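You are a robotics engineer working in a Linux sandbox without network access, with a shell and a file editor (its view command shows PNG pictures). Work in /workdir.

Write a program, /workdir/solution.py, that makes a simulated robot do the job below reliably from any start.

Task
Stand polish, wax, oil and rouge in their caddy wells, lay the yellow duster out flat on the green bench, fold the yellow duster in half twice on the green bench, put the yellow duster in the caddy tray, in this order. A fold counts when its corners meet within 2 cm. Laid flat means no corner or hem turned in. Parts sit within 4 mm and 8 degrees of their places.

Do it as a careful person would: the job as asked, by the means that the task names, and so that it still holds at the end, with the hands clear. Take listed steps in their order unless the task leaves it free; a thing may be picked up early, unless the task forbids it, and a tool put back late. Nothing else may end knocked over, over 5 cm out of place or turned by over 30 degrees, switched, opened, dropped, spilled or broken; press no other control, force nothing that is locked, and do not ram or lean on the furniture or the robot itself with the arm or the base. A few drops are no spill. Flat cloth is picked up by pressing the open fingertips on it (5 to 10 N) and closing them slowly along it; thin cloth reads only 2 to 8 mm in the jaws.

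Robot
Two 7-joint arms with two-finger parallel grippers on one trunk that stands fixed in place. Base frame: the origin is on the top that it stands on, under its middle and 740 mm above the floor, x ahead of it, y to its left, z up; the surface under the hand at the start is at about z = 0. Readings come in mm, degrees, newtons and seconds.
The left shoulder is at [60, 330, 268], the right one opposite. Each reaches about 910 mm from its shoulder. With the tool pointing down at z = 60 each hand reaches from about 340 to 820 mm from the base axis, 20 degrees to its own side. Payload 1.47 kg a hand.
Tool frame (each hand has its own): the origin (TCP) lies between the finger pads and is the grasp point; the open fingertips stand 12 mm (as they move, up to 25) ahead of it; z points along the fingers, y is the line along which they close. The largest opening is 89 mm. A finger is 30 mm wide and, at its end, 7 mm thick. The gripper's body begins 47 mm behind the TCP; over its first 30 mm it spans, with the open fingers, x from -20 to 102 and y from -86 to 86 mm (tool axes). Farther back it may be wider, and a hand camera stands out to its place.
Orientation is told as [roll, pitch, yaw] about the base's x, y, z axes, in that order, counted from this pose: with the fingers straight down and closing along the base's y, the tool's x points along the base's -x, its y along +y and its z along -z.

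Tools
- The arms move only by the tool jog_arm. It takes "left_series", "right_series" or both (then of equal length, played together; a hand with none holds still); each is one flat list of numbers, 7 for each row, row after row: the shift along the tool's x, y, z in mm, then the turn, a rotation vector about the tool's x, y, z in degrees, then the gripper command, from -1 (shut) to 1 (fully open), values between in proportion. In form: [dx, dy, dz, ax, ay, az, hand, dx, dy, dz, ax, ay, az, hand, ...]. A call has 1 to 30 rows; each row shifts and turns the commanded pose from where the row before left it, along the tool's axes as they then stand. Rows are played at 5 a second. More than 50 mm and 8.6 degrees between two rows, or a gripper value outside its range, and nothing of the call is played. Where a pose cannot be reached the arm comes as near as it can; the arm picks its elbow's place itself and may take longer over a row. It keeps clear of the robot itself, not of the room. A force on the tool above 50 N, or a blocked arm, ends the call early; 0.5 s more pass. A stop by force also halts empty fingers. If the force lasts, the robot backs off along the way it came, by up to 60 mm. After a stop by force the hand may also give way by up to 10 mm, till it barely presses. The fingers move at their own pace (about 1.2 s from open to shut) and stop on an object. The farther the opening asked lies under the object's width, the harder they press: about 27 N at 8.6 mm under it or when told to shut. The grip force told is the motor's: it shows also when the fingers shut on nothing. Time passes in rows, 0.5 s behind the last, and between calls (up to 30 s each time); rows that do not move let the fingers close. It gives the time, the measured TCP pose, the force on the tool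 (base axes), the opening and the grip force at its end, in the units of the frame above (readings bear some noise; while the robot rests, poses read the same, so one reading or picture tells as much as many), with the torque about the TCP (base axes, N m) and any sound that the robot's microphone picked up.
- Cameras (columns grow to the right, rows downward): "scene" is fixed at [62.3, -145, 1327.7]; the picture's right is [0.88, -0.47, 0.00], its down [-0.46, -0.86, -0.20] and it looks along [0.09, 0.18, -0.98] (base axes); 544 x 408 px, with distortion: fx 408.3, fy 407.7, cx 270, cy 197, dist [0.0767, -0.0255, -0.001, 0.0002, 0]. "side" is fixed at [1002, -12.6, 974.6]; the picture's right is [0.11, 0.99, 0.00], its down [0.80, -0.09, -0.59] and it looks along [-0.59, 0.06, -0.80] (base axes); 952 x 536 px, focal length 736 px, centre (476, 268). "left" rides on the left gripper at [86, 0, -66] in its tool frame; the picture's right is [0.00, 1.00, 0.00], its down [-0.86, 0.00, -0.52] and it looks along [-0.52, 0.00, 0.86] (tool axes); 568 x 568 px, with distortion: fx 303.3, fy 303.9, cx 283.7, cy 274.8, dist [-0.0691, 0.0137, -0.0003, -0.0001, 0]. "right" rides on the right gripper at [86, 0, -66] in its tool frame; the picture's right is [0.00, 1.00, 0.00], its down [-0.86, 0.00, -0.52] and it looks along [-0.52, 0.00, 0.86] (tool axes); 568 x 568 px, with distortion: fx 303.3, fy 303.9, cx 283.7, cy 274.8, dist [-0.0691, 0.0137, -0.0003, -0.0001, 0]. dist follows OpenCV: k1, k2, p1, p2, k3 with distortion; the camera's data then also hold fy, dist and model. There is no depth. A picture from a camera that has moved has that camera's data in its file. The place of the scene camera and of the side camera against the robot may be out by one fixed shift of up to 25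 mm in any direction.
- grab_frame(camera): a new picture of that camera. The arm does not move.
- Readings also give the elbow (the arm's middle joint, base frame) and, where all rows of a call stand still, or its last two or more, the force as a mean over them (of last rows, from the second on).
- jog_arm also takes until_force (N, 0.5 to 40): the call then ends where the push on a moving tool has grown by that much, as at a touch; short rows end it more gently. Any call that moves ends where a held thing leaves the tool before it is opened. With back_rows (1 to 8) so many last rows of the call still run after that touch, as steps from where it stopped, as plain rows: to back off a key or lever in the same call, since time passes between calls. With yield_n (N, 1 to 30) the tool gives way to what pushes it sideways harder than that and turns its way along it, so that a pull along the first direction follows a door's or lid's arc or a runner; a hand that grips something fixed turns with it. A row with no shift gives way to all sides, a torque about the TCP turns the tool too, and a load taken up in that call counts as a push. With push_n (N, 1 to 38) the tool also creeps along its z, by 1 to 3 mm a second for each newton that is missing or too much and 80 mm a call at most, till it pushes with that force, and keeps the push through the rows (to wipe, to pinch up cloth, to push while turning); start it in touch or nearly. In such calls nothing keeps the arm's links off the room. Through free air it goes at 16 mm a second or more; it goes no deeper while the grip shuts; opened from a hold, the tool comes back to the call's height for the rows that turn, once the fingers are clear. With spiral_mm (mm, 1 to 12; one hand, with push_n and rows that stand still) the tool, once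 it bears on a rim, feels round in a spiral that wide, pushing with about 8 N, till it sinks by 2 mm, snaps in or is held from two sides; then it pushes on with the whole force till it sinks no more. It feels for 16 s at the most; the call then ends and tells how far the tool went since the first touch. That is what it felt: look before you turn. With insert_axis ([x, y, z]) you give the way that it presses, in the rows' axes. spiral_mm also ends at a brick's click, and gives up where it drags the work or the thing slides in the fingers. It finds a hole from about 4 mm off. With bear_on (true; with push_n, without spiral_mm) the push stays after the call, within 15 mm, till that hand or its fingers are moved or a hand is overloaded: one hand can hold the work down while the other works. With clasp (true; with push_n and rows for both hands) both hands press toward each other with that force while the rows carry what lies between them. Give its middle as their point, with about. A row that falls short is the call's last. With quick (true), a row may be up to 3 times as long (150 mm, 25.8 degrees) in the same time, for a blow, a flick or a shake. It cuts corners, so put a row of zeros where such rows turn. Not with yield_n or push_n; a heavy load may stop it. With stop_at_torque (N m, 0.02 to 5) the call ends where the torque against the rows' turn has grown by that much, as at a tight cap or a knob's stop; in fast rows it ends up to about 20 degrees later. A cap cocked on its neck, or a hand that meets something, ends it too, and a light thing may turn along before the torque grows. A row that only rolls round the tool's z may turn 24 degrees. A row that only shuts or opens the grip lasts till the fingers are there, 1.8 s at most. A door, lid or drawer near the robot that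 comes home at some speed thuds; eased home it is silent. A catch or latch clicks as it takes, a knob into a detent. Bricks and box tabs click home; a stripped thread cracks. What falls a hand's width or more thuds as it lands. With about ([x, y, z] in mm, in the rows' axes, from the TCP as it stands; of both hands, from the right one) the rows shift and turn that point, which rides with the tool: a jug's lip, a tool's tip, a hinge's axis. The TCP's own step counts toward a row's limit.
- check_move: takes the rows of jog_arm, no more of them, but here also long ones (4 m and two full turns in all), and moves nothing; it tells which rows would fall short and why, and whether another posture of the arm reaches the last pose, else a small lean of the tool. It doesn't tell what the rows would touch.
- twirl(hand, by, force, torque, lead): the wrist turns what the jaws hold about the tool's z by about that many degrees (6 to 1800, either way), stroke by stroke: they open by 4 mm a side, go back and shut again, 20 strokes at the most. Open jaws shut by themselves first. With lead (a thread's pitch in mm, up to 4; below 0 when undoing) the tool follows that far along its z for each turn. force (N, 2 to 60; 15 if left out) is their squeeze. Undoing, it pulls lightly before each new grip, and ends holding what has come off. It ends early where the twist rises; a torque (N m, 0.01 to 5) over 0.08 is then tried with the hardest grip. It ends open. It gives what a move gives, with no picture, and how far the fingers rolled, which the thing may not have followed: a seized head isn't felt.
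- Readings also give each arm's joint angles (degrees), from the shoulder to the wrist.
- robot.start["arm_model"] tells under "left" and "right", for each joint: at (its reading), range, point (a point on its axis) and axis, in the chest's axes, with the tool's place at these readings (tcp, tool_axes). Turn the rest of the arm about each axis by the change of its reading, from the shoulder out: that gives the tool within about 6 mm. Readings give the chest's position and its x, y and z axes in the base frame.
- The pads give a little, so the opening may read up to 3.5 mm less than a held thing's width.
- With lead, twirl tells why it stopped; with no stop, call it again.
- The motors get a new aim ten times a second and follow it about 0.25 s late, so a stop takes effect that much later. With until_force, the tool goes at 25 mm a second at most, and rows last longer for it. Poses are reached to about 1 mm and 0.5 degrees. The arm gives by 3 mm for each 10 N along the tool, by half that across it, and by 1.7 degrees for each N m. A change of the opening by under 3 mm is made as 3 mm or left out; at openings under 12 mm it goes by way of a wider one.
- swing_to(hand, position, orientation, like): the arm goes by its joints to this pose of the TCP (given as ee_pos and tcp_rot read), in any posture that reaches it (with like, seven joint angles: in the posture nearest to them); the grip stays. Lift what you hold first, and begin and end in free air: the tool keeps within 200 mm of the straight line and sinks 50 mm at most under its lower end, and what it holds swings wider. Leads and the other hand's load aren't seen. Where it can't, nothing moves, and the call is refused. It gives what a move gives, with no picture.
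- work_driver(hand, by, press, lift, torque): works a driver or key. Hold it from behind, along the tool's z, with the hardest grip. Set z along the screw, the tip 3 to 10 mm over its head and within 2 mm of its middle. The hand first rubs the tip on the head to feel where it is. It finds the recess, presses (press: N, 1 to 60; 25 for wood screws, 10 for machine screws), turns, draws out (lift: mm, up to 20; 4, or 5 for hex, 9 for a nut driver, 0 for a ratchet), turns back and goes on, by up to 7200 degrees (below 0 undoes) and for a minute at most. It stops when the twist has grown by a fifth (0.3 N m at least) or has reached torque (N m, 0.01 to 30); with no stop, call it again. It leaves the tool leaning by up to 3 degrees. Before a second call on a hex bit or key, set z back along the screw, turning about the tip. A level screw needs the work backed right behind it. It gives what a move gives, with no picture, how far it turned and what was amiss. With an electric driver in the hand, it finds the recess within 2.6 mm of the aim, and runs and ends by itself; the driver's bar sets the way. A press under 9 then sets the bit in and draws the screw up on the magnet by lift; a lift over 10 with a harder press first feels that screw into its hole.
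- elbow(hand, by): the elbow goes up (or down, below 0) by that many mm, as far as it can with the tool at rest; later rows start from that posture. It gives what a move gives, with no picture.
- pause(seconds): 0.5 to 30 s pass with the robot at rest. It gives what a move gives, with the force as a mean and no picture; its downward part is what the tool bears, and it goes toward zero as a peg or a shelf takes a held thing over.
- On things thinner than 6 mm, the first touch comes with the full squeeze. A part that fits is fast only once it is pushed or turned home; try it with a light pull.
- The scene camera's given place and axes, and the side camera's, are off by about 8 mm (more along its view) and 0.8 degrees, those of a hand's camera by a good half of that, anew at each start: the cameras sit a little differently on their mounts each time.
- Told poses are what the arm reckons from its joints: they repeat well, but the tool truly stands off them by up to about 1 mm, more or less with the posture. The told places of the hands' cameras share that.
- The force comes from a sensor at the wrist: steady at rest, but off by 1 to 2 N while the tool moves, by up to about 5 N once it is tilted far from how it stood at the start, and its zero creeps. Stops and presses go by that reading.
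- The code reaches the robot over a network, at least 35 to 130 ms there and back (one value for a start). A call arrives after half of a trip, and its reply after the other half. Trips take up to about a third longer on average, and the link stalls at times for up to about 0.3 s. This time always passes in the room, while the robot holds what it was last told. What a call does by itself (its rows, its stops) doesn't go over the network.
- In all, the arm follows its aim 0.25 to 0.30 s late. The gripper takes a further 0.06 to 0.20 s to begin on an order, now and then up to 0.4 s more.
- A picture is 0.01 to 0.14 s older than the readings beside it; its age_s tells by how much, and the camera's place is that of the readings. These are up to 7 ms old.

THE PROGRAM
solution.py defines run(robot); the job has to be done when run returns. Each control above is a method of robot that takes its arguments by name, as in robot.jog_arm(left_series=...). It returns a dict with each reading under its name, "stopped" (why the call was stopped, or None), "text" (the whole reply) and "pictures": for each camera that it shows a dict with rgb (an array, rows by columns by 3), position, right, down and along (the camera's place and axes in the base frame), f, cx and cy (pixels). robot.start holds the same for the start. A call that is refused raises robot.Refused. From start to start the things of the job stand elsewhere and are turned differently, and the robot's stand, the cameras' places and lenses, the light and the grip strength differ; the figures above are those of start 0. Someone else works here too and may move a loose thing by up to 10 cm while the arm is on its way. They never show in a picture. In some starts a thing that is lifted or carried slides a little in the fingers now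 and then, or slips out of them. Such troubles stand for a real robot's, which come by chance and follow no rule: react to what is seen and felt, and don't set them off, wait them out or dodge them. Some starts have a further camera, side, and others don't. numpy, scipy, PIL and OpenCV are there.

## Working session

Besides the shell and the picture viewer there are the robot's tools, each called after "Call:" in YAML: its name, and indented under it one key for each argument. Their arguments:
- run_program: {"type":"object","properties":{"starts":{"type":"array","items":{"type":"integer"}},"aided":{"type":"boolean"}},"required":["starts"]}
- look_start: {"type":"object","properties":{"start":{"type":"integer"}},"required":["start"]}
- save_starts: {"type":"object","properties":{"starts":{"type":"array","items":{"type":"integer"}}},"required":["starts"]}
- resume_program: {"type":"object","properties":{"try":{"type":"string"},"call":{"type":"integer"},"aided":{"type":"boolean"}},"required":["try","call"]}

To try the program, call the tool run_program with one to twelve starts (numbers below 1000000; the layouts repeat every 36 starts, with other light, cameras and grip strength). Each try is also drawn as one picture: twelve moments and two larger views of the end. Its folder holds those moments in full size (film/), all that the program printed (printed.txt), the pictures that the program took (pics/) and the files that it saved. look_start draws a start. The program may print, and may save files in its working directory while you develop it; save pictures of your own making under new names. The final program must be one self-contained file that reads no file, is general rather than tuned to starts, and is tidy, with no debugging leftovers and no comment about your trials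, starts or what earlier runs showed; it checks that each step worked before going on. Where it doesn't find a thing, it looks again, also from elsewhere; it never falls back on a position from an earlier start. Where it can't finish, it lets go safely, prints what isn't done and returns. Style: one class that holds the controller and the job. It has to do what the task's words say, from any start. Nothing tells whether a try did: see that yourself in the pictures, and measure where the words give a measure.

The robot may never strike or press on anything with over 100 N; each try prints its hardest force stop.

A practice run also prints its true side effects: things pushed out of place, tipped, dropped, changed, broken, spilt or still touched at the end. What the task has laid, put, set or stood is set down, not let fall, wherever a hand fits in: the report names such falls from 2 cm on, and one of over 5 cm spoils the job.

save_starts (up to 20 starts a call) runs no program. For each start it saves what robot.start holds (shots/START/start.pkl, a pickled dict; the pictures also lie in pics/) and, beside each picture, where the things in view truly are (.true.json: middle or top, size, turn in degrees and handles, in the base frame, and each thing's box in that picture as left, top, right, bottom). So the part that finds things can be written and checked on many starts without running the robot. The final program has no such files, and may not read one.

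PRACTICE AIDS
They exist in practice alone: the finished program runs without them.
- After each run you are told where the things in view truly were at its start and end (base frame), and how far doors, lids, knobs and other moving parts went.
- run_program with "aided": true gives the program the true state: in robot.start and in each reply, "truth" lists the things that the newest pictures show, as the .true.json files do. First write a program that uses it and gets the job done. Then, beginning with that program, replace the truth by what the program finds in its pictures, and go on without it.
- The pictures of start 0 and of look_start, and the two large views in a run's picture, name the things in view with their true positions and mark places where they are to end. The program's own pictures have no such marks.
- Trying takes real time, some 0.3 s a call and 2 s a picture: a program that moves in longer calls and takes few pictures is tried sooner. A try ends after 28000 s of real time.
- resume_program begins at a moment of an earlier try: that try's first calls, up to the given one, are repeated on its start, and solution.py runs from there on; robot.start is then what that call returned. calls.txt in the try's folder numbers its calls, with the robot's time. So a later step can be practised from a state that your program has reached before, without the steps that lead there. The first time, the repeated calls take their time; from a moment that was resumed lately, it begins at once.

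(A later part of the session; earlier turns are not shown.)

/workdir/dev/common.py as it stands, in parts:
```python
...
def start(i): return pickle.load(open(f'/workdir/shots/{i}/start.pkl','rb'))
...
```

```bash
cd /workdir; cat src/c_vision.py src/c2_parts.py
```

```text
    # ---------------------------------------------------------------- pictures

    def picture(self):
        view = self.call("grab_frame", camera="left")["pictures"]["left"]
        return self.develop(dict(view, opening=self.opening("left")))

    def develop(self, view):
        image = cv2.GaussianBlur(view["rgb"].astype(np.float32), (0, 0), 0.7)
        if self.balance is None:
            upper = image[:FINGER_ROW].reshape(-1, 3)
            bench = upper[(upper[:, 1] > 1.12 * upper[:, 0]) & (upper[:, 1] > 0.97 * upper[:, 2])]
            self.balance = (BENCH_COLOUR / np.median(bench, 0)).astype(np.float32)
        image *= self.balance
        return dict(view, image=image, **{f"paint {k}": share for k, share in enumerate(self.paints(image[:FINGER_ROW]))})

    def camera(self, view, mount=None):
        mount = self.mount if mount is None else mount
        axes = np.column_stack([view["right"], view["down"], view["along"]])
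        return view["position"] + axes @ mount[:3], axes @ rot(mount[3:])

    def project(self, view, points, mount=None):
        eye, axes = self.camera(view, mount)
        local = (points - eye) @ axes
        x, y = (np.clip(local[..., k] / np.maximum(local[..., 2], 1), -1.6, 1.6) for k in (0, 1))
        k1, k2, p1, p2, k3 = view.get("dist", [0] * 5)
        r = x * x + y * y
        gain = 1 + r * (k1 + r * (k2 + r * k3))
        column = view["f"] * (x * gain + 2 * p1 * x * y + p2 * (r + 2 * x * x)) + view["cx"]
        row = view.get("fy", view["f"]) * (y * gain + p1 * (r + 2 * y * y) + 2 * p2 * x * y) + view["cy"]
        return np.stack([column, row], -1)

    @staticmethod
    def sample(image, pixels):
        pixels = pixels.astype(np.float32)
        return cv2.remap(image, pixels[..., 0], pixels[..., 1], cv2.INTER_LINEAR)

    @staticmethod
    def in_sight(view, pixels):
        """Which pixels lie in the picture and off the fingers."""
        rows, columns = view["image"].shape[:2]
        between = (np.abs(pixels[:, 0] - view["cx"]) < 1.4 * view["opening"] + 25) & (pixels[:, 1] < rows - 45)
        return np.all(pixels > 5, 1) & (pixels[:, 0] < columns - 6) & ((pixels[:, 1] < FINGER_ROW) | between)

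    def colours_at(self, view, places, height, layer="image"):
        points = np.concatenate([places, np.full(places.shape[:-1] + (1,), height)], -1)
        return self.sample(view[layer], self.project(view, points))

    def plan_view(self, view, xs, ys, height, layer="image"):
        """The picture laid onto a level plane; rows follow xs and columns ys."""
        return self.colours_at(view, np.stack(np.meshgrid(xs, ys, indexing="ij"), -1), height, layer)

    # ---------------------------------------------------------------- seeing the duster

    @staticmethod
    def yellowness(colours):
        red, green, blue = np.moveaxis(colours, -1, 0)
        return (np.minimum(red, 1.1 * green) - blue - 1.2 * np.maximum(red - 1.3 * green, 0)) / (colours.max(-1) + 12)

    def outline(self, view, height=1.5):
        """The duster's outline, anticlockwise in steps of 2 mm, or None."""
        xs, ys = np.arange(*MAP_X), np.arange(*MAP_Y)
        yellow = self.yellowness(self.plan_view(view, xs, ys, height))
        if np.sum(yellow > 0.45) < 2000:
            return None
        level = np.median(yellow[yellow > 0.45])
        core = cv2.morphologyEx((yellow > 0.8 * level).astype(np.uint8), cv2.MORPH_OPEN, np.ones((5, 5), np.uint8))
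        near = cv2.dilate(core, np.ones((21, 21), np.uint8)) > 0
        ground = np.median(np.r_[yellow[near & (core == 0)], 0])
        mask = (near & (yellow > (level + max(ground, 0.07)) / 2)).astype(np.uint8)
        mask = cv2.morphologyEx(mask, cv2.MORPH_OPEN, np.ones((3, 3), np.uint8))
        mask = cv2.morphologyEx(mask, cv2.MORPH_CLOSE, np.ones((5, 5), np.uint8))
        contours = cv2.findContours(mask, cv2.RETR_EXTERNAL, cv2.CHAIN_APPROX_NONE)[0]
        if not contours or max(map(cv2.contourArea, contours)) < 2000:
            return None
        ring = max(contours, key=cv2.contourArea)[:, 0, ::-1] + np.array([xs[0], ys[0]], float)
        if cv2.contourArea(ring.astype(np.float32), True) < 0:
            ring = ring[::-1]
        ring = np.mean([np.roll(ring, shift, 0) for shift in range(-2, 3)], 0)
        run = np.r_[0, np.cumsum(np.linalg.norm(np.roll(ring, -1, 0) - ring, axis=1))]
        return np.column_stack([np.interp(np.arange(0, run[-1], 2.0), run[:-1], ring[:, k]) for k in (0, 1)])

    @staticmethod
    def bends(ring, span):
        """Inner angle at each point of the outline, between the points so many steps away."""
        ahead, behind = np.roll(ring, -span, 0) - ring, np.roll(ring, span, 0) - ring
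        return np.degrees(np.arctan2(np.sum(across(ahead) * behind, 1), np.sum(ahead * behind, 1))) % 360

    def tips(self, view, ring):
        """Where the outline sticks out, each place with the odds that it is a corner lying free."""
        inward = across(unit(np.roll(ring, -2, 0) - np.roll(ring, 2, 0)))
        depths = np.array([-30.0, -7, 3, 8, 14, 20])[:, None]
        light = np.log(self.colours_at(view, ring[:, None] + inward[:, None] * depths, 1.5)[..., 1] + 1)
        near, far = self.bends(ring, 6), self.bends(ring, 16)
        bend, count, found = (near + far) / 2, len(ring), []
        for i in np.flatnonzero(bend < 150):
            if np.argmin(bend[np.arange(i - 10, i + 11) % count]) != 10:
                continue
            hems = light[np.r_[i - 22:i - 4, i + 5:i + 23] % count]
            shadow, ripple = np.clip(hems[:, 0] - hems[:, 1], 0, 0.4).mean(), hems[:, 2:].std()
            doubt = 0.07 * abs(near[i] - 100) + 0.02 * abs(far[i] - 93) + 7 * (shadow + ripple) - 2.4
            edges = [unit(ring[(i + 22 * way) % count] - ring[(i + 3 * way) % count]) for way in (1, -1)]
            found.append(dict(index=i, place=ring[i], edges=edges, odds=1 / (1 + np.exp(doubt))))
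        return found

    @staticmethod
    def quadrangle(ring):
        """The four corners, anticlockwise, at which the outline's sides meet, and how far it strays."""
        box = cv2.boxPoints(cv2.minAreaRect(ring.astype(np.float32))).astype(float)
        marks = np.sort([np.argmin(np.linalg.norm(ring - corner, axis=1)) for corner in box])
        sides = [np.roll(ring, -a, 0)[:(b - a) % len(ring)] for a, b in zip(marks, np.roll(marks, -1))]
        if min(map(len, sides)) < 40:
            return box, np.inf, np.inf
        corners, blunt = [], 0.0
        for before, after in zip(sides[-1:] + sides[:-1], sides):
            parts = before[-34:-6], after[6:34]
            normals = [np.linalg.svd(part - part.mean(0))[2][1] for part in parts]
            if abs(normals[0] @ normals[1]) > 0.7:
                return box, np.inf, np.inf
            corners.append(np.linalg.solve(normals, [n @ part.mean(0) for n, part in zip(normals, parts)]))
            blunt = max(blunt, np.linalg.norm(ring - corners[-1], axis=1).min())
        corners = np.array(corners)
        wavy = max(np.abs((side - a) @ across(unit(b - a))).max()
                   for side, a, b in zip(sides, corners, np.roll(corners, -1, 0)))
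        return corners, blunt, wavy

    # ---------------------------------------------------------------- seeing the caddy

    @staticmethod
    def caddy_edges():
        """Points on the edges of the caddy's top face, and the normals that point onto that face."""
        points, normals = [], []

        def frame(low, high, counts, sense):
            for axis in (0, 1):
                for level, way in ((low[axis], sense), (high[axis], -sense)):
                    for share in (np.arange(counts[axis]) + 0.5) / counts[axis]:
                        point = np.add(low, share * np.subtract(high, low))
                        point[axis] = level
                        points.append(point)
                        normals.append(way * np.eye(2)[axis])

        frame(-CADDY_HALF, CADDY_HALF, (24, 28), 1)
        frame(TRAY - TRAY_HALF, TRAY + TRAY_HALF, (24, 20), -1)
        frame(WELLS["rouge"] - [13, 19], WELLS["rouge"] + [13, 19], (5, 4), -1)
        for name, radius, count in (("polish", 20, 28), ("wax", 25, 32), ("oil", 11, 16)):
            for angle in np.arange(count) * 360 / count:
                points.append(WELLS[name] + radius * toward(angle))
                normals.append(toward(angle))
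        return np.array(points), np.array(normals)

    @staticmethod
    def on_caddy(caddy, places, height=CADDY_TOP):
        level = np.asarray(places, float) @ rot([0, 0, caddy[2]])[:2, :2].T + caddy[:2]
        return np.concatenate([level, np.full(level.shape[:-1] + (1,), height)], -1)

    def seek(self, view, pixels, normals, reach, contrast):
        """The edge on each normal, near where the whole figure fits best within reach.

        contrast rates the colours inside and outside of an edge.
        """
        steps = np.arange(-reach - 1, reach + 1.01, 0.5)
        colours = self.sample(view["image"], pixels[:, None] + steps[None, :, None] * normals[:, None])
        rating, steps = np.maximum(contrast(colours[:, 4:], colours[:, :-4]), 0), steps[2:-2]
        shifts = np.mgrid[-reach:reach + 1, -reach:reach + 1].reshape(2, -1)
        along = normals @ shifts[:, np.hypot(*shifts) <= reach]
        common = along[:, np.argmax(np.take_along_axis(rating, np.rint(2 * (along + reach)).astype(int), 1).sum(0))]
        best = np.clip(np.argmax(rating * np.exp(-((steps - common[:, None]) / (2 + reach / 2)) ** 2), 1), 1, len(steps) - 2)
        before, peak, after = (rating[np.arange(len(best)), best + k] for k in (-1, 0, 1))
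        offset = steps[best] + 0.25 * np.clip((before - after) / np.minimum(before - 2 * peak + after, -1e-6), -2, 2)
        return pixels + offset[:, None] * normals, peak

    @staticmethod
    def settle(misfit, values, weights, prior, spread, scale):
        """Robust Gauss-Newton steps on the values, held to the prior within the spread."""
        for _ in range(3):
            errors = misfit(values)
            slopes = np.column_stack([(misfit(values + 0.05 * e) - errors) / 0.05 for e in np.eye(len(values))])
            trust = weights / (1 + (errors / scale) ** 2) ** 2
            values = values - np.linalg.solve(slopes.T @ (trust[:, None] * slopes) + np.diag(spread ** -2.0),
                                              slopes.T @ (trust * errors) + (values - prior) / spread**2)
        return values, misfit(values)

    def fit_caddy(self, views, caddy, calibrate=False, reaches=(14, 8, 5, 3, 2, 2), turn=30):
        """The caddy's pose, the camera's mount, and the share of its walls' edges in sight that were found."""
        points, normals = self.caddy_edges()
        values = np.r_[caddy, self.mount]
        prior = np.r_[caddy, np.zeros(6) if calibrate else self.mount]
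        spread = np.r_[100, 100, turn, [8, 8, 8, 1.2, 1.2, 1.2] if calibrate else [1e-3] * 6]

        def pixels(view, values, shift=0.0):
            return self.project(view, self.on_caddy(values, points + shift), values[3:])

        def wood(inner, outer):
            warm = inner[..., 0] > 1.15 * inner[..., 2]
            return (inner - outer) @ [1, 0.3, -0.7] / (inner[..., 0].max(1, keepdims=True) + 20) * warm

        def misfit(values):
            return np.concatenate([np.sum((pixels(view, values)[seen] - at) * normal, 1) for view, seen, normal, at, _ in found])

        for reach in reaches:
            found = []
            for view in views:
                here = pixels(view, values)
                normal = across(unit(pixels(view, values, across(normals)) - here))
                normal *= np.sign(np.sum(normal * (pixels(view, values, normals) - here), 1))[:, None]
                seen = self.in_sight(view, here)
                if seen.sum() > 20:
                    found.append((view, seen, normal[seen], *self.seek(view, here[seen], normal[seen], reach, wood)))
            if not found:
                return caddy, self.mount, 0.0
            weights = np.concatenate([ramp(rating, 0, 0.1) ** 2 for *_, rating in found])
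            values, errors = self.settle(misfit, values, weights, prior, spread, reach / 2)
        rims = np.all(np.abs(points - [WELLS["oil"][0], 0]) < [27, CADDY_HALF[1] - 2], 1)
        walls = np.concatenate([~rims[seen] & (at[:, 1] < FINGER_ROW) for _, seen, _, at, _ in found])
        return values[:3], values[3:], np.sum(walls * weights * (np.abs(errors) < 0.4 * reaches[-1])) / max(walls.sum(), 15)

    def find_caddy(self, view):
        """The rough pose of the patch of wood that is most like the caddy in size, or None."""
        xs, ys = np.arange(120, 640, 2), np.arange(-100, 700, 2)
        red, green, blue = np.moveaxis(self.plan_view(view, xs, ys, CADDY_TOP - 8), -1, 0)
        wood = ((red > green) & (red < 1.35 * green) & (blue > 0.56 * green) & (blue < 0.82 * green)).astype(np.uint8)
        wood = cv2.morphologyEx(wood, cv2.MORPH_CLOSE, np.ones((5, 5), np.uint8))
        wood = cv2.morphologyEx(wood, cv2.MORPH_OPEN, np.ones((7, 7), np.uint8))
        for contour in cv2.findContours(wood, cv2.RETR_EXTERNAL, cv2.CHAIN_APPROX_NONE)[0]:
            box = 2 * cv2.boxPoints(cv2.minAreaRect(contour))[:, ::-1] + [xs[0], ys[0]]
            sides = sorted((box[1] - box[0], box[2] - box[1]), key=np.linalg.norm, reverse=True)
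            if np.abs(np.linalg.norm(sides, axis=1) - 2 * CADDY_HALF).max() < 45:
                return np.array([*box.mean(0), (heading(sides[0]) + 90) % 180 - 90])
        return None

    # ---------------------------------------------------------------- seeing the parts

    @staticmethod
    def paints(colours):
        """How well the colours match each paint, from 0 to 1, along a new first axis."""
        red, green, blue = np.moveaxis(colours, -1, 0)
        warm, cool = (red + 2) / (green + 2), (blue + 2) / (green + 2)
        grey = ramp(warm, 0.68, 0.78) * ramp(warm, 1.1, 1.0) * ramp(cool, 1.25, 1.12)
        lush, sheen = 2.2 * green - red - 1.2 * blue, ramp(green, 70, 90) * ramp(warm, 0.84, 0.79) * ramp(cool, 0.92, 0.96) * ramp(cool, 1.2, 1.1)
        return np.array([
            0 * red,
            ramp(cool, 1.05, 1.25) * ramp(warm, 0.9, 0.8),
            ramp(warm, 1.2, 1.5) * ramp(cool, 0.6, 0.72),
            np.max([ramp(lush, 48, 62), ramp(lush / (green + 20), 0.52, 0.62), sheen], 0) * ramp(cool, 0.5, 0.6),
            ramp(warm, 1.17, 1.27) * ramp(cool, 0.66, 0.56),
            grey * ramp(cool, 0.85, 0.93) * ramp(green, 80, 55),
            grey * ramp(cool, 0.7, 0.78) * ramp(green, 50, 70)])

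    @staticmethod
    def mesh(name):
        """A part's surface as rings of points from the foot up, and the paint between the rings."""
        if name == "rouge":
            corners = np.array([[1.5, -1], [1.5, 1], [-1.5, 1], [-1.5, -1]])
            section = np.concatenate([np.linspace(a, b, 6, endpoint=False) for a, b in zip(corners, np.roll(corners, -1, 0))])
        else:
            section = toward(np.arange(0, 360, 12)).T
        rings, paints, last = [(0, 0)], [], (0, 0)
        for height, radius, paint in PARTS[name]["profile"]:
            count = 1 + int(abs(height - last[0]) // 6)
            rings += list(np.linspace(last, (height, radius), count + 1)[1:])
            paints += [paint] * count
            last = height, radius
        return np.array([np.column_stack([radius * section, np.full(len(section), height)]) for height, radius in rings]), np.array(paints)

    def surface(self, name, pose):
        return pose[0] + self.meshes[name][0].reshape(-1, 3) @ pose[1].T

    def borders(self, view, name, pose):
        """Where the part's paints end as the camera sees it: points on the part, pixels, inward normals, paints."""
        rings, paints = self.meshes[name]
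        foot, axes = pose
        turned = np.roll(rings, -1, 1)
        quad = np.array([rings[:-1], turned[:-1], turned[1:], rings[1:]])
        eye = (self.camera(view)[0] - foot) @ axes
        shown = paints[:, None] * (np.sum(np.cross(quad[2] - quad[0], quad[3] - quad[1]) * (eye - quad[0]), -1) > 0)
        beyond = [np.pad(shown, ((1, 0), (0, 0)))[:-1], np.roll(shown, -1, 1), np.pad(shown, ((0, 1), (0, 0)))[1:], np.roll(shown, 1, 1)]
        border = (shown > 0) & (shown != beyond) & np.any(quad != np.roll(quad, -1, 0), -1)
        ends = np.array([quad[border], np.roll(quad, -1, 0)[border]])
        places = foot + ends @ axes.T
        pixels = self.project(view, places)
        local = (places[0, :, :2] - self.caddy[:2]) @ rot([0, 0, self.caddy[2]])[:2, :2]
        sunk = (places[0, :, 2] < CADDY_TOP + 2) & np.all(np.abs(local - [WELLS["oil"][0], 0]) < [26, CADDY_HALF[1]], 1)
        seen = self.in_sight(view, pixels.mean(0)) & ~sunk
        return (ends.mean(0)[seen], pixels.mean(0)[seen], -across(unit(pixels[1] - pixels[0]))[seen],
                np.broadcast_to(shown, border.shape)[border][seen])

    def find_borders(self, views, name, pose, reach):
        """For each view of the part: the view, points on the part, normals, the edges' pixels, paints and weights."""
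        def contrast(inner, outer):
            own = [np.take_along_axis(self.paints(colours), paints[None, :, None], 0)[0] for colours in (inner, outer)]
            step = np.linalg.norm(inner - outer, axis=-1) / (0.25 * np.linalg.norm(inner + outer, axis=-1) + 10)
            return np.minimum(step, 1.5) * ramp(own[0] - own[1], -0.3, 0.3) * ramp(own[0], 0, 0.5)

        found = []
        for view in views:
            points, pixels, normals, paints = self.borders(view, name, pose)
            if len(points) > 10:
                edges, rating = self.seek(view, pixels, normals, reach, contrast)
                found.append((view, points, normals, edges, paints, ramp(rating, 0.03, 0.22)))
        return found

    def match(self, views, name, pose, reach=1):
        """The share of the part's borders that show in the views."""
        shares = [np.average(weights, weights=np.where(paints == WHITE, 0.2, 1))
                  for *_, paints, weights in self.find_borders(views, name, pose, reach)]
        return np.sum(shares) / (len(shares) + 0.3 * (len(views) - len(shares)))

    def fit_part(self, views, name, pose, spread=(20, 20, 8, 14, 14, 20), reaches=(12, 8, 5, 3, 2), frame=np.eye(3)):
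        """The pose refined on the views; spread bounds its shift and turn along the frame's axes."""
        pivot = np.array([0, 0, PARTS[name]["keys"][0][1]])

        def moved(values):
            axes = rot(frame @ values[3:]) @ pose[1]
            return pose[0] + frame @ values[:3] + (pose[1] - axes) @ pivot, axes

        def misfit(values):
            foot, axes = moved(values)
            return np.concatenate([np.sum((self.project(view, foot + points @ axes.T) - edges) * normals, 1)
                                   for view, points, normals, edges, *_ in found])

        values = np.zeros(6)
        for reach in reaches:
            found = self.find_borders(views, name, moved(values), reach)
            if found:
                weights = 0.1 * np.concatenate([weights for *_, weights in found])
                values = self.settle(misfit, values, weights, np.zeros(6), np.array(spread, float), 0.7 + reach / 2)[0]
        return moved(values)

    def key_places(self, views, name, lying):
        """The few places where the paints of the part, standing or lying, show in the views."""
        keys, width = PARTS[name]["keys"], PARTS[name]["width"]
        blur = 6 if name == "rouge" and lying else width / 10
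        xs, ys, heights, odds = np.arange(110, 610, 3), np.arange(-330, 620, 3), [], 1
        for paint, along in keys:
            heights.append(width / 2 + 6 if lying else along + 8)
            seen = sum(np.sqrt(cv2.GaussianBlur(self.plan_view(view, xs, ys, heights[-1], f"paint {paint}"), (0, 0), blur))
                       for view in views)
            span = 1 + 2 * (abs(along - keys[0][1]) // 3) * lying
            odds = odds * cv2.dilate(seen, np.ones((span, span), np.uint8))
        peaks = np.argwhere((odds == cv2.dilate(odds, np.ones((11, 11), np.uint8))) & (odds > 0.25 * odds.max()))
        return [np.array([xs[i], ys[k], heights[0]]) for i, k in sorted(peaks, key=lambda peak: -odds[tuple(peak)])[:4]]

    def find_part(self, views, name):
        """The part's pose as (middle of its foot, axes with z from the foot up), or None."""
        if name == "rouge":
            stances = [[rot([0, 0, yaw]) for yaw in range(0, 180, 20)],
                       [rot([0, 0, yaw]) @ rot([0, 90, 0]) @ rot([0, 0, spin]) for yaw in range(0, 180, 20) for spin in (0, 90)]]
        else:
            stances = [[np.eye(3)], [rot([0, 0, yaw]) @ rot([0, 90, 0]) for yaw in range(0, 360, 24)]]
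        fits = []
        for lying in (0, 1):
            seeds = [(place - PARTS[name]["keys"][0][1] * axes[:, 2], axes)
                     for place in self.key_places(views, name, lying) for axes in stances[lying]]
            for seed in sorted(seeds, key=lambda seed: -self.match(views, name, seed, 5))[:4]:
                pose = self.fit_part(views, name, seed)
                askew = abs(np.degrees(np.arccos(min(pose[1][2, 2], 1))) - 90 * lying)
                afloat = max(abs(self.surface(name, pose)[:, 2].min() - 7) - 10, 0)
                fits.append((self.match(views, name, pose) - 0.003 * askew - 0.008 * afloat, pose))
        self.note("found", name, [(int(100 * fit), pose[0], 100 * pose[1][:, 2]) for fit, pose in sorted(fits, key=lambda fit: -fit[0])[:2]])
        fit, pose = max(fits, key=lambda fit: fit[0], default=(0, None))
        if fit < 0.45:
            return None
        foot, axes = pose
        if axes[2, 2] > np.cos(np.radians(8)):
            foot, axes = self.fit_part(views, name, (foot, rot(-self.split(axes @ DOWN)[0]) @ axes), (20, 20, 8, 0.1, 0.1, 20))
        if name == "rouge" and axes[2, 2] < 0.7 and axes[:2, 2] @ (foot - SHOULDER["left"])[:2] < 0:
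            # Its ends are alike: the one farther from the arm counts as the top.
            return foot + PARTS[name]["profile"][-1][0] * axes[:, 2], axes @ rot([180, 0, 0])
        return foot, axes
```

```bash
cd /workdir; cat src/d_parts.py src/dev.py src/xb.py src/x8.py src/x5.py build.sh; cat dev/seq.py dev/pk.py
```

```text
    # ---------------------------------------------------------------- handling the parts

    def leaning(self, point, axes):
        """The left hand's pose, leant as far as is needed to keep the elbow off the wall and the wrist in reach."""
        point = np.asarray(point, float)
        degree = rot(np.cross(UP, unit((point - SHOULDER["left"]) * [1, 1, 0])))
        for _ in range(40):
            if self.elbow_lean("left", point, axes) > ELBOW_LEAN:
                axes = degree @ axes
            elif self.arm_shape("left", point, axes)[2] > REACH[1] - 8:
                axes = degree.T @ axes
        return point, axes

    def look_from(self, eye, target, yaw):
        point, axes = self.viewpoint(eye, target, yaw)
        self.move({"left": [(self.off_wall("left", point, axes), axes, OPEN)], "right": [self.park("right")]})
        self.straighten("left")
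        return self.picture()

    def survey(self, wide=False):
        """Pictures of the bench from three sides, or more; finds the caddy in them."""
        self.mark("survey")
        stands = [([400, -60, 420], [380, 180, 30], 90), ([560, 230, 410], [370, 190, 30], 180), ([400, 420, 420], [390, 200, 30], 270)]
        if wide:
            stands += [([380, 260, 520], [380, 400, 30], 90), ([380, 120, 480], [380, -60, 30], 270), ([350, 150, 480], [420, 120, 30], 30)]
        views = [self.look_from(*stand) for stand in stands]
        for guess in (self.caddy, *map(self.find_caddy, views)):
            if guess is None:
                continue
            caddy, mount, share = self.fit_caddy(views, guess, calibrate=self.caddy is None)
            self.note("caddy", caddy, mount, 100 * share)
            if share > 0.5:
                if self.caddy is None:
                    near = self.look_from(self.on_caddy(caddy, [20, 0], 250), self.on_caddy(caddy, [-80, 0]), 200)
                    self.mount = mount
                    caddy, self.mount, _ = self.fit_caddy([*views, near], caddy, calibrate=True, reaches=(6, 4, 3, 2, 2))
                    self.note("calibrated", caddy, self.mount)
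                self.caddy = caddy
                return views
        if not wide:
            return self.survey(True)
        raise Hitch("the caddy is nowhere to be seen")

    def find_parts(self, wanted):
        """Poses of the parts, looking from more sides unless the wanted ones show at once."""
        for wide in (False, True):
            views = self.survey(wide)
            poses = {name: self.find_part(views, name) for name in PARTS}
            if all(poses[name] is not None for name in wanted):
                break
        return {name: pose for name, pose in poses.items() if pose is not None}

    def in_well(self, name, pose):
        if pose is None:
            return False
        middle = pose[0] + 35 * pose[1][:, 2] - self.on_caddy(self.caddy, WELLS[name], CADDY_FLOOR + 35)
        return np.linalg.norm(middle[:2]) < 8 and abs(middle[2]) < 11 and abs(pose[1][2, 2]) > 0.95

    def obstacles(self, poses):
        """Points on these parts, on the caddy and on the foot of the left arm."""
        pillar = [[*(SHOULDER["left"][:2] + radius * toward(angle)), height]
                  for angle in range(-120, 121, 10) for radius, height in ((68, 10), (55, 50), (55, 90), (55, 130))]
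        return np.concatenate([self.on_caddy(self.caddy, self.caddy_edges()[0]), pillar,
                               *(self.surface(name, pose) for name, pose in poses.items())])

    @staticmethod
    def clearance(point, axes, opening, obstacles):
        """The least gap between the points and the hand, on its way in along its z."""
        x, y, z = ((obstacles - point) @ axes).T
        y = np.abs(y) - opening / 2
        finger = np.max([np.abs(x) - 15, -y, y - 9 - 0.7 * np.maximum(-z, 0), z - FINGERTIP], 0)
        body = np.max([x - 102, -x - np.where(z < -77, 45, 20), y + opening / 2 - 86, z + 47], 0)
        return np.minimum(finger, body).min()

    def grasp(self, name, pose, spin, pitch):
        """Tool pose and width for a grip, spun about the part's axis and pitched away from it."""
        part, (foot, frame) = PARTS[name], pose
        axes = frame @ rot([0, 0, spin]) @ rot([0, pitch, 0]) @ DOWN
        width = 36 if name == "rouge" and spin % 180 else part["width"]
        point = foot + frame[:, 2] * np.interp(abs(pitch), (0, 45), (part["grip"], max(0.53 * part["profile"][-1][0], 32)))
        lowest = (point + (FINGERTIP + 2) * axes[:, 2])[2] - 13 * abs(axes[2, 0]) - (width / 2 + 20) * abs(axes[2, 1])
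        back = max(self.surface(name, pose)[:, 2].min() + 2 - lowest, 0) / max(-axes[2, 2], 0.1)
        return point - back * axes[:, 2], axes, width, back

    def plan_grasp(self, name, poses):
        """Spin and pitch of the best grip: along the part if it can be, else so that it can be stood up."""
        pose, plans = poses[name], []
        others = self.obstacles({other: at for other, at in poses.items() if other != name})
        if pose[1][2, 2] > 0.75:
            choices = [(spin, pitch) for spin in range(0, 360, 90 if name == "rouge" else 10) for pitch in (0, 20, 35, 50)]
        else:
            level = np.degrees(np.arctan2(pose[1][2, 1], pose[1][2, 0]))
            level = 90 * round(level / 90) if name == "rouge" else level
            choices = [(level + (pitch < 0) * 180, pitch) for pitch in (55, 65, 72, 90, 105, 120, -60, -75, -90, -105, -120)]
        for spin, pitch in choices:
            point, axes, width, back = self.grasp(name, pose, spin, pitch)
            roll = abs(self.roll_at("left", point, axes))
            if roll > 168 or back > 24 or not self.can_reach("left", point, axes):
                continue
            gap = min(self.clearance(point, axes, width + 20, others), 3 + self.clearance(point, axes, 200, self.surface(name, pose)),
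                      point[2] - 47 * axes[2, 2] + min(102 * axes[2, 0], -20 * axes[2, 0]) - 9)
            regrips = 0 if pitch == 0 and width == PARTS[name]["width"] else 1 if 0 <= pitch < 80 else 2
            tilt = np.linalg.norm(self.split(axes)[0])
            cost = 30 * regrips + 8 * max(6 - gap, 0) - min(gap, 20) + 0.02 * roll + 0.3 * max(roll - 130, 0) + 0.1 * tilt + self.rng.uniform(0, 2)
            plans.append((cost, spin, pitch, gap))
        self.note("plans", name, sorted(plans)[:2])
        if not plans or min(plans)[3] < -4:
            raise Hitch(f"there is no room to grip the {name}")
        return min(plans)[1:3]

    def take(self, name, poses):
        """Grip the part; returns how it lies in the hand: its foot in the tool's frame and the pitch."""
        spin, pitch = self.plan_grasp(name, poses)
        point, axes, width, _ = self.grasp(name, poses[name], spin, pitch)
        hover = point - 75 * axes[:, 2]
        self.go("left", (*self.leaning([*hover[:2], 240], axes), OPEN))
        self.straighten("left")
        self.go("left", self.leaning(hover, axes))
        self.mark(name + "_hover")
        view = self.picture()
        tilt = 0.1 if poses[name][1][2, 2] > 0.999 else 3
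        pose = self.fit_part([view], name, poses[name], (10, 10, 1.5, tilt, tilt, 10), (16, 10, 6, 4, 3))
        share = self.match([view], name, pose, 3)
        self.note("hover", name, pose[0], 100 * pose[1][:, 2], 100 * share)
        if share < 0.4 or np.linalg.norm(pose[0] - poses[name][0]) > 14:
            raise Hitch(f"the {name} is no longer where it was")
        point, axes, width, _ = self.grasp(name, pose, spin, pitch)
        sweep = np.array([[[x, side * y, FINGERTIP] for x in range(-18, 19, 4)] for y in width / 2 + np.arange(4, 23, 3) for side in (1, -1)])
        colours = self.sample(view["image"], self.project(view, point + sweep @ axes.T))
        self.note("cloth under fingers", int(np.sum((self.yellowness(colours) > 0.5) & (colours[..., 1] > 65))))
        if np.sum((self.yellowness(colours) > 0.5) & (colours[..., 1] > 65)) > 2 and self.tug_duster(point[:2], poses):
            raise Hitch(f"the duster lay against the {name}")
        self.go("left", (None, None, width + 20, 2), self.leaning(point - 45 * axes[:, 2], axes), step=20)
        if self.go("left", (point, axes), step=5, until_force=6):
            raise Hitch(f"the hand met something on its way to the {name}")
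        self.go("left", (None, None, width - 8, 4), (None, None, None, 2))
        self.note("gripped", name, self.opening("left"), self.pos("left"), self.force("left"))
        if not -5 < self.opening("left") - width < 3:
            raise Hitch(f"the {name} is not square in the jaws")
        return (pose[0] - self.pos("left")) @ self.ori("left") * [1, 0, 1], pitch, width

    def tug_duster(self, place, poses):
        """Pull the duster a little away from this place; False if there is nowhere to take hold of it."""
        self.mark("tug")
        view = self.look_from([max(place[0], 380), place[1] - 20, 420], [*(place - [0, 50]), 0], 180)
        ring = self.outline(view, 8)
        if ring is None or np.linalg.norm(ring - place, axis=1).min() > 60:
            return False
        obstacles = self.obstacles(poses)
        inner = ring + 18 * across(unit(np.roll(ring, -5, 0) - np.roll(ring, 5, 0)))
        for grip in sorted(inner[::6], key=lambda grip: np.linalg.norm(grip - place)):
            point = np.array([*grip, FINGERTIP])
            for yaw in (90, 135, 180, 225):
                if self.can_reach("left", point, tool(yaw)) and self.clearance(point, tool(yaw), BITE, obstacles) > 12:
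                    end = np.clip(grip + 110 * unit(unit(grip - place) - [0, 1]), [250, -250], [500, np.inf])
                    self.pinch({"left": (grip, yaw)}, BITE)
                    self.go("left", ([*end, 60],), (None, None, BITE + 10, 3), ([*end, 180],), step=20)
                    return True
        return False

    def check_part(self, view, name, hold):
        """How the part lies in the hand by now."""
        foot, pitch, width = hold
        if abs(self.opening("left") - width) > 5.5:
            raise Hitch(f"the {name} has left the hand")
        point, axes = self.pos("left"), self.ori("left")
        spin = 0 if width == PARTS[name]["width"] else 90
        start = point + axes @ foot, axes @ DOWN @ rot([0, -pitch, 0]) @ rot([0, 0, spin])
        pose = self.fit_part([view], name, start, (4, 0.7, 8, 0.7, 8, 0.7), (24, 14, 8, 5, 4), axes)
        share, top = self.match([view], name, pose, 4), pose[1][:, 2] @ axes
        seen = (pose[0] - point) @ axes * [1, 0, 1], np.degrees(np.arctan2(top[0], -top[2])), width
        self.note("in hand", name, "was", hold, "seen", seen, 100 * share)
        if share < 0.4:
            return hold
        slid = np.linalg.norm(seen[0] - foot) > 3 or abs(seen[1] - pitch) > 3
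        return seen if slid else ((foot + seen[0]) / 2, pitch, width)

    def lift_over(self, name, poses, place, axes):
        """Take what the hand holds to this place, no higher than the way asks for."""
        point, now = self.pos("left"), self.ori("left")
        points = self.obstacles({other: at for other, at in poses.items() if other != name})
        way = np.linspace(point[:2], place, 40)
        aside = np.linalg.norm(points[:, None, :2] - way, axis=2).min(1)
        reach = np.linalg.norm(self.surface(name, poses[name])[:, :2] - point[:2], axis=1).max()
        hang = point[2] - self.surface(name, poses[name])[:, 2].min()
        tops = points[:, 2] + np.where(aside < reach + 15, hang, np.where(aside < 70, FINGERTIP + 8, 0))
        height = max(CADDY_TOP + hang, tops[aside < 135].max(initial=0), point[2]) + 16
        self.go("left", (point + 14 * UP,), self.leaning([*point[:2], height], now), self.leaning([*place, height], axes), step=25)
        self.straighten("left")

    def release(self, width):
        """Open the jaws and draw the hand off what it has set down."""
        point, axes = self.pos("left"), self.ori("left")
        clear = point - 50 * axes[:, 2]
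        self.go("left", (None, None, min(width + 16, OPEN), 4), self.leaning(clear, axes), self.leaning(clear + 45 * UP, axes), step=20)
        yaw = self.split(axes)[1]
        self.go("left", (*self.leaning([max(clear[0], 340), clear[1], 260], tool(yaw)), OPEN))

    def seat(self, name, poses, hold):
        """Stand the part in its well."""
        self.lift_over(name, poses, self.on_caddy(self.caddy, WELLS[name] + [80, 0])[:2], tool(270 + self.caddy[2]))

        def over_well(height):
            axes = tool(270 + self.caddy[2]) @ rot([0, hold[1], 0])
            return self.on_caddy(self.caddy, WELLS[name], height) - axes @ hold[0], axes

        point, axes = over_well(CADDY_TOP + 17)
        self.go("left", ([*self.pos("left")[:2], point[2]], axes), (point, axes), (None, None, None, 2), step=25)
        self.mark(name + "_held")
        view = self.picture()
        hold = self.check_part(view, name, hold)
        caddy, _, share = self.fit_caddy([view], self.caddy, reaches=(18, 10, 6, 4, 4), turn=0.3)
        self.note("well", self.on_caddy(caddy, WELLS[name]), "was", self.on_caddy(self.caddy, WELLS[name]), 100 * share)
        if share < 0.35:
            raise Hitch("the caddy is no longer where it was")
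        self.caddy = caddy
        self.go("left", over_well(CADDY_TOP + 7), step=10)
        self.go("left", over_well(CADDY_FLOOR - 8), step=4, until_force=4)

        def depth():
            return CADDY_TOP - (self.pos("left") + self.ori("left") @ hold[0])[2]

        self.note("down", name, depth(), self.force("left"))
        for spiral in (4, 7):
            if depth() < 20:
                self.go("left", (None, None, None, 3), push_n=8, spiral_mm=spiral)
                self.note("spiral", name, depth(), self.force("left"))
        if depth() < 12:
            raise Hitch(f"the {name} does not go into its well")
        self.release(hold[2])

    def set_in_tray(self, name, poses, hold):
        """Stand the part in the tray, or lay it there so that the next grip can stand it up."""
        def stance():
            pitch = hold[1]
            axes = tool(self.caddy[2] + (90 if standing or pitch > 0 else 270)) @ rot([0, pitch - (0 if standing else 90 * np.sign(pitch)), 0])
            bottom = self.surface(name, (axes @ hold[0], axes @ DOWN @ rot([0, -pitch, 0]) @ rot([0, 0, spin])))[:, 2].min()
            return np.array([*place, CADDY_FLOOR - bottom]), axes

        standing, spin = -15 < hold[1] < 80, 0 if hold[2] == PARTS[name]["width"] else 90
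        others = self.obstacles({other: at for other, at in poses.items() if other != name})
        places = self.on_caddy(self.caddy, TRAY + np.outer([10, 45, -20], [1, 0]) + [0, -45 if standing else 35])[:, :2]
        place = max(places, key=lambda place: min(np.linalg.norm(others[:, :2] - place, axis=1).min(), 55))
        point, axes = stance()
        turn = self.split(axes)[1] - self.split(self.ori("left"))[1]
        self.lift_over(name, poses, place, rot([0, 0, turn]) @ self.ori("left"))
        self.go("left", (point + 45 * UP, axes), (None, None, None, 2), step=20)
        self.mark(name + "_tray")
        hold = self.check_part(self.picture(), name, hold)
        point, axes = stance()
        self.go("left", (point + 14 * UP, axes), step=15)
        self.go("left", (point - 14 * UP,), step=3, until_force=3)
        self.note("tray", name, self.pos("left") - point, self.force("left"))
        self.release(hold[2])

    def back_off(self):
        """Put down in the tray whatever part the left hand has, and raise the hand."""
        width = self.opening("left")
        if width > self.grip["left"] + 3 and self.pos("left")[2] > 85:
            place = self.on_caddy(self.caddy, TRAY)[:2]
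            height = max(self.pos("left")[2], 125)
            self.go("left", self.leaning([*self.pos("left")[:2], height], self.ori("left")), ([*place, height],), step=25)
            self.go("left", ([*place, CADDY_FLOOR + FINGERTIP],), step=4, until_force=3)
        self.release(width if width > self.grip["left"] + 3 else self.grip["left"] - 16)

    def fill_wells(self):
        """Stand the parts in their wells, in order; returns those that are not there in the end."""
        tries = dict.fromkeys(PARTS, 0)
        while True:
            hopeful = [name for name in PARTS if tries[name] < 9]
            poses = self.poses = self.find_parts(hopeful)
            missing = [name for name in PARTS if not self.in_well(name, poses.get(name))]
            name = next((name for name in missing if name in hopeful), None)
            if name is None:
                return missing
            tries[name] += 1
            if name not in poses:
                tries[name] += 3
                continue
            try:
                hold = self.take(name, poses)
                if hold[1] == 0 and hold[2] == PARTS[name]["width"]:
                    self.seat(name, poses, hold)
                else:
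                    self.set_in_tray(name, poses, hold)
            except Hitch as hitch:
                self.note("HITCH", hitch)
                self.persist(self.back_off)



import time, pickle, json
class Dev(CaddyJob):
    def __init__(self, robot):
        super().__init__(robot); self.n = 0; self.t0 = time.time(); self.tag = ""
        for h in HANDS:
            o = self.opening(h); self.grip[h] = OPEN if o > 80 else 0 if o < 15 else o
    def call(self, name, **kw):
        r = super().call(name, **kw); self.n += 1
        if name == "grab_frame":
            cam = kw["camera"]; d = dict(r["pictures"][cam])
            d.update(tag=self.tag, cam=cam, truth=r.get("truth"), n=self.n, mount=self.mount, caddy=self.caddy, spot=self.spot, now={k: v for k, v in self.now.items() if k.startswith(("left", "right"))})
            d["rgb"] = cv2.imencode(".png", d["rgb"][..., ::-1])[1].tobytes()
            pickle.dump(d, open("p%03d_%s_%s.pkl" % (self.n, cam, self.tag), "wb"))
        elif name != "check_move":
            print(self.n, r["t"], name, r["stopped"], *[(self.now[h + "_ee_pos"], self.now[h + "_joint angles"], self.now[h + "_elbow"], self.now[h + "_opening"], self.now[h + "_wrist_force"]) for h in HANDS], file=open("moves.txt", "a"))
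            for h in HANDS:
                if r[h + "_elbow"][0] < -100: self.note("ELBOW", h, r[h + "_elbow"], self.pos(h))
        return r
    def note(self, *a):
        f = lambda x: np.round(x, 1).tolist() if isinstance(x, (np.ndarray, float, np.floating)) else [f(y) for y in x] if isinstance(x, (list, tuple)) else {k: f(v) for k, v in x.items()} if isinstance(x, dict) else x
        print("[%d %.0fs %.0fr]" % (self.n, self.now["t"], time.time() - self.t0), *[f(x) for x in a], file=open("log.txt", "a"))
    def mark(self, tag): self.tag = tag
    def tr(self, name):
        for t in self.now.get("truth") or []:
            if name in t["name"]: return t
    def snap(self, cam, tag):
        self.tag = tag
        try: self.call("grab_frame", camera=cam)
        except Hitch: return
        t = self.tr("duster")
        if t: self.note("snap", tag, np.array(t["own_corners"]).astype(int), t["top_z"], t["lies_open"])
FULL = dict(polish='brass polish bottle', wax='wax tin', oil='small oil bottle', rouge='red rouge bar')
class TimeUp(Exception): pass
class X(Dev):
    limit = 2000
    def mark(self, tag):
        self.tag = tag
        if tag == "look" and time.time() - self.t0 > self.limit: raise TimeUp
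    def lay_inward(self, gap, twist):
        self.v["rel"] = str(self.rng.choice(["press", "drop"])); Dev.lay_inward(self, gap, twist)
    def picture(self):
        v = Dev.picture(self); key = self.tag.split("_")[0]
        if key in FULL:
            t = self.tr(FULL[key])
            if t: self.note("PART", self.tag, t["centre"], t["yaw"], t["tilt"])
        elif key != "survey" and self.tr("duster"):
            t = self.tr("duster"); c = np.array(t["own_corners"])
            self.note("TRUE", self.tag, c.astype(int), t["top_z"], 100 * t["lies_open"], "max", np.linalg.norm(c - c[:, None], axis=2).max())
        return v
def run(robot):
    j = X(robot); j.rng = rng = np.random.default_rng(int(robot.start["pictures"]["left"]["rgb"].sum()))
    pick = lambda *a: a[rng.integers(len(a))]
    try: j.note("MISSING", j.persist(j.fill_wells))
    except Hitch as e: j.note("FAILED", e)
    j.measure_bench()
    try:
        while True:
            j.v = dict(ahead=44, ahead0=pick(14, 34), w1=52, rel="", f2=pick((60, 36, 19, 16), (54, 0, 19, 16), (60, 36, 19, 84)), st=pick((52, 6, 26, 20), (52, 6, 0, 20)))
            j.note("VARIANT", j.v); j.rounds = 30
            try:
                ring = j.spread()
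                j.note("FLAT")
                j.stow(j.fold_again(j.fold_once(j.quadrangle(ring)[0])))
                j.note("STOWED")
            except Hitch as e:
                j.note("CYCLE HITCH", e)
                try: j.persist(j.let_go)
                except Hitch as e: j.note("FAILED", e); break
    except TimeUp: pass
class X(Dev):
    def picture(self):
        v = Dev.picture(self); t = self.tr("duster")
        if t:
            c = np.array(t["own_corners"]); self.note("TRUE", self.tag, c.astype(int), t["top_z"], 100 * t["lies_open"], "max", np.linalg.norm(c - c[:, None], axis=2).max())
        return v
    def crease(self, ends, width, inset, extra=6):
        ways = {h: unit(self.mid - e) for h, e in zip(HANDS, ends)}
        grips = {}
        for h, e in zip(HANDS, ends):
            grips[h] = e + ways[h] * (width / 2 + inset), (heading(ways[h]) + 90) % 180 + (180 if h == "left" else 0)
        self.note("crease", grips)
        self.press(grips, width, 8)
        self.snap("right", "pressed")
        self.move({h: [(self.pos(h) + np.r_[ways[h], 0] * width / 4, None, 0, 6), (None, None, None, 4)] for h in HANDS}, push_n=8)
        self.note([self.opening(h) for h in HANDS]); self.snap("right", "shut")
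        self.move({h: [(self.pos(h) - np.r_[ways[h], 0] * (width / 4 + extra), None, width, 6), (None, None, None, 2)] for h in HANDS}, push_n=5)
        self.snap("right", "opened")
        self.move({h: [(self.pos(h) + 40 * UP,)] for h in HANDS}, yield_n=30)
        self.snap("right", "up")
def run(robot):
    j = X(robot); j.caddy = np.array([400, 351, 0.0]); j.brink = 595.0; j.board_edge = 120
    j.mount = np.array([0.302, -1.859, 1.28, -0.152, 0.128, -0.012]); j.spot = np.array([418.0, -80])
    j.mark("look"); view, ring = j.look_at_duster(); j.lies_flat(ring)
    for width, inset in ((38, 9), (44, 8)):
        c = j.quadrangle(ring)[0]; far = np.argmax((c + np.roll(c, -1, 0))[:, 0]); j.mid = c.mean(0)
        j.crease((c[(far + 2) % 4], c[far]), width, inset)
        j.mark("ironed"); view, ring = j.look_at_duster(); j.lies_flat(ring)
#!/bin/bash
cd /workdir; out=""; for p in "$@"; do out="$out src/$p.py"; done; cat $out > solution.py; python3 -c "import ast;ast.parse(open('/workdir/solution.py').read())"
import sys,re,ast,glob,os
import numpy as np
run=sys.argv[1]; only=sys.argv[2:]
for f in sorted(glob.glob('/workdir/runs/%s_start*/log.txt'%run)):
    s=f.split('_start')[1].split('/')[0]
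    if only and s not in only: continue
    o=[]; on=False
    for l in open(f):
        m=re.match(r'\[(\d+) (\d+)s (\d+)r\] (\S+) ?(.*)',l); n,k,r=m[1],m[4],m[5]
        if k=='bench': on=True; o.append('bench@%s/%sr'%(n,m[3]))
        if not on: continue
        if k=='TRUE':
            m=re.search(r'(\[\[.*\]\]) (\S+) (\S+) max (\S+)',r); c=np.array(ast.literal_eval(m[1])); t=r.split()[0]
            if t=='bench': continue
            if t=='fold1':
                d=sorted(np.linalg.norm(c[i]-c[j]) for i in range(4) for j in range(i)); o.append('|%s:F1(%d,%d)'%(n,d[0],d[1]))
            elif t in('fold2','stowed'): o.append('|%s:%s(%d)'%(n,'F2' if t=='fold2' else 'ST',float(m[4])))
            else: o.append('|%s:%s%d'%(n,t[0],float(m[3]))+(str(c[:,2].tolist()).replace(' ','') if float(m[3])>96 else ''))
        elif k=='pinched': o.append('p'+'/'.join('%.0f'%x[3] for x in ast.literal_eval(r)))
        elif k=='pair':
            pl=ast.literal_eval(re.findall(r'\{[^}]*\}',r)[0]); sp=np.subtract(pl['left'],pl['right'])
            o.append((r[:4].upper() if r[0] in 'ln' else '')+'%s%d'%('n' if pl['left'][0]+pl['right'][0]<900 else 'f',np.degrees(np.arctan2(sp[1],sp[0])))+'w'+r.split('width ')[1].split('.')[0].split()[0])
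        elif k=='stretched': o.append('s%d%s'%(float(r.split()[0]),'O' if 'True' in r else 'Cp' if 'press' in r else 'Cd' if 'drop' in r else ''))
        elif k=='draw': o.append('D')
        elif k=='VARIANT': o.append('\n  V'+''.join('%s%s'%(a[0],b) for a,b in ast.literal_eval(r).items()).replace(' ',''))
        elif k in('FINISH','FLAT','STOWED'): o.append(k)
        elif k in('HITCH','CYCLE','FAILED','AGAIN'): o.append('H('+re.sub(r'the (\w)\w+ hand has no proper.*',r'\1',r.replace('HITCH ',''))[:44]+')')
    t=' '.join(o); print('==',s,t[:int(os.environ.get('MAX',2300))])
import sys
sys.path.insert(0,'/workdir/dev')
from common import *
out,cols,sc=sys.argv[1],int(sys.argv[2]),float(sys.argv[3])
ims=[]
for p in sys.argv[4:]:
    for d in loads(p+'.pkl'):
        im=d['rgb'];f=d['file']
        if im.shape[1]==952: im=im[:,192:760]
        im=np.ascontiguousarray(im)
        cv2.putText(im,f.split('/')[3].replace('_start','s')+' '+os.path.basename(f)[1:-4],(5,25),0,0.8,(255,60,60),2); ims.append(im)
sheet(ims,cols,'/workdir/viz/'+out+'.png',sc); print(len(ims))
```

```bash
cd /workdir; cp solution.py exp/solution_022.py; cat > solution.py <<'E'
import time
def run(robot):
    print("begin", time.time(), robot.start["t"])
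    for _ in range(6):
        robot.pause(seconds=2)
    print("end", time.time())
E
ls runs | tail -14; sed -n 1,3p runs/022_start0/calls.txt; sed -n 30p runs/022_start0/calls.txt; grep -m1 "^\[3[0-9] " runs/022_start0/log.txt | cut -c1-100
```

```text
021_start66
021_start70
022_start0
022_start10
022_start12
022_start14
022_start17
022_start18
022_start2
022_start21
022_start27
022_start5
022_start6
022_start8
1 5.5 s jog_arm
2 6.4 s elbow
3 6.5 s grab_frame
30 58.9 s grab_frame
[30 59s 121r] caddy [399.7, 350.8, -0.1] [-1.5, -0.6, 6.9, -0.3, 0.3, 0.3] 88.1
```

Call:
resume_program:
  try: "022_start0"
  call: 20

```text
start 0: the program ran to its end; ended at 54 s after 6 calls; force stops 0; side effects: polish bottle is still touched; picture: runs/023_start0/film.png
truly, at the start (base frame, mm): small oil bottle middle [512.0, 170.0, 53.0], turned 90.0 degrees; brass polish bottle middle [258.0, 191.0, 57.0], turned 72.0 degrees; wax tin middle [365.0, 142.0, 34.0], turned -80.0 degrees; red rouge bar middle [310.0, 186.0, 44.0], turned 95.0 degrees; yellow duster middle [315.0, -111.0, 21.0], its own corners [[371.0, -63.0, 1.0], [417.0, -174.0, 5.0], [308.0, -81.0, 41.0], [298.0, -28.0, 12.0]], 22% lying open; green bench top [200.0, 195.0, 0.0], turned -90.0 degrees; caddy tray top [429.0, 351.0, 14.0], turned 90.0 degrees; oak polishing caddy middle [400.0, 351.0, 25.0], turned 90.0 degrees; polishing board middle [400.0, 295.0, 5.0], turned 90.0 degrees
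truly, at the end (base frame, mm): small oil bottle middle [512.0, 170.0, 53.0], turned 90.0 degrees; brass polish bottle middle [291.0, 265.0, 105.0], turned 166.0 degrees; wax tin middle [365.0, 142.0, 34.0], turned -80.0 degrees; red rouge bar middle [310.0, 186.0, 44.0], turned 95.0 degrees; yellow duster middle [315.0, -111.0, 21.0], its own corners [[371.0, -63.0, 1.0], [417.0, -174.0, 5.0], [308.0, -81.0, 41.0], [298.0, -28.0, 12.0]], 22% lying open; green bench top [200.0, 195.0, 0.0], turned -90.0 degrees; caddy tray top [429.0, 351.0, 14.0], turned 90.0 degrees; oak polishing caddy middle [400.0, 351.0, 25.0], turned 90.0 degrees; polishing board middle [400.0, 295.0, 5.0], turned 90.0 degrees
begin 1798422245.8684866 38.4
end 1798422270.86472
```

Call:
resume_program:
  try: "022_start2"
  call: 20

```text
start 2: the program ran to its end; ended at 58 s after 6 calls; force stops 0; side effects: polish bottle is still touched; picture: runs/024_start2/film.png
truly, at the start (base frame, mm): small oil bottle middle [512.0, 170.0, 53.0], turned 90.0 degrees; brass polish bottle middle [265.0, 141.0, 57.0], turned -102.0 degrees; wax tin middle [391.0, 175.0, 34.0], turned 163.0 degrees; red rouge bar middle [255.0, 199.0, 44.0], turned -48.0 degrees; yellow duster middle [359.0, -45.0, 24.0], its own corners [[392.0, 4.0, 1.0], [470.0, -76.0, 1.0], [328.0, -20.0, 64.0], [330.0, 35.0, 1.0]], 21% lying open; green bench top [200.0, 195.0, 0.0], turned -90.0 degrees; caddy tray top [429.0, 351.0, 14.0], turned 90.0 degrees; oak polishing caddy middle [400.0, 351.0, 25.0], turned 90.0 degrees; polishing board middle [400.0, 295.0, 5.0], turned 90.0 degrees
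truly, at the end (base frame, mm): small oil bottle middle [512.0, 170.0, 53.0], turned 90.0 degrees; brass polish bottle middle [291.0, 267.0, 106.0], turned 32.0 degrees; wax tin middle [391.0, 175.0, 34.0], turned 163.0 degrees; red rouge bar middle [255.0, 199.0, 44.0], turned -48.0 degrees; yellow duster middle [359.0, -45.0, 24.0], its own corners [[392.0, 4.0, 1.0], [470.0, -76.0, 1.0], [328.0, -20.0, 64.0], [330.0, 35.0, 1.0]], 21% lying open; green bench top [200.0, 195.0, 0.0], turned -90.0 degrees; caddy tray top [429.0, 351.0, 14.0], turned 90.0 degrees; oak polishing caddy middle [400.0, 351.0, 25.0], turned 90.0 degrees; polishing board middle [400.0, 295.0, 5.0], turned 90.0 degrees
begin 1798422404.6429179 42.8
end 1798422432.6598456
```

```bash
cd /workdir; ls -t runs | head -3; for d in $(ls -t runs | head -2); do cat runs/$d/printed.txt; done
```

```text
024_start2
023_start0
022_start17
begin 1798422404.6429179 42.8
end 1798422432.6598456
begin 1798422245.8684866 38.4
end 1798422270.86472
```

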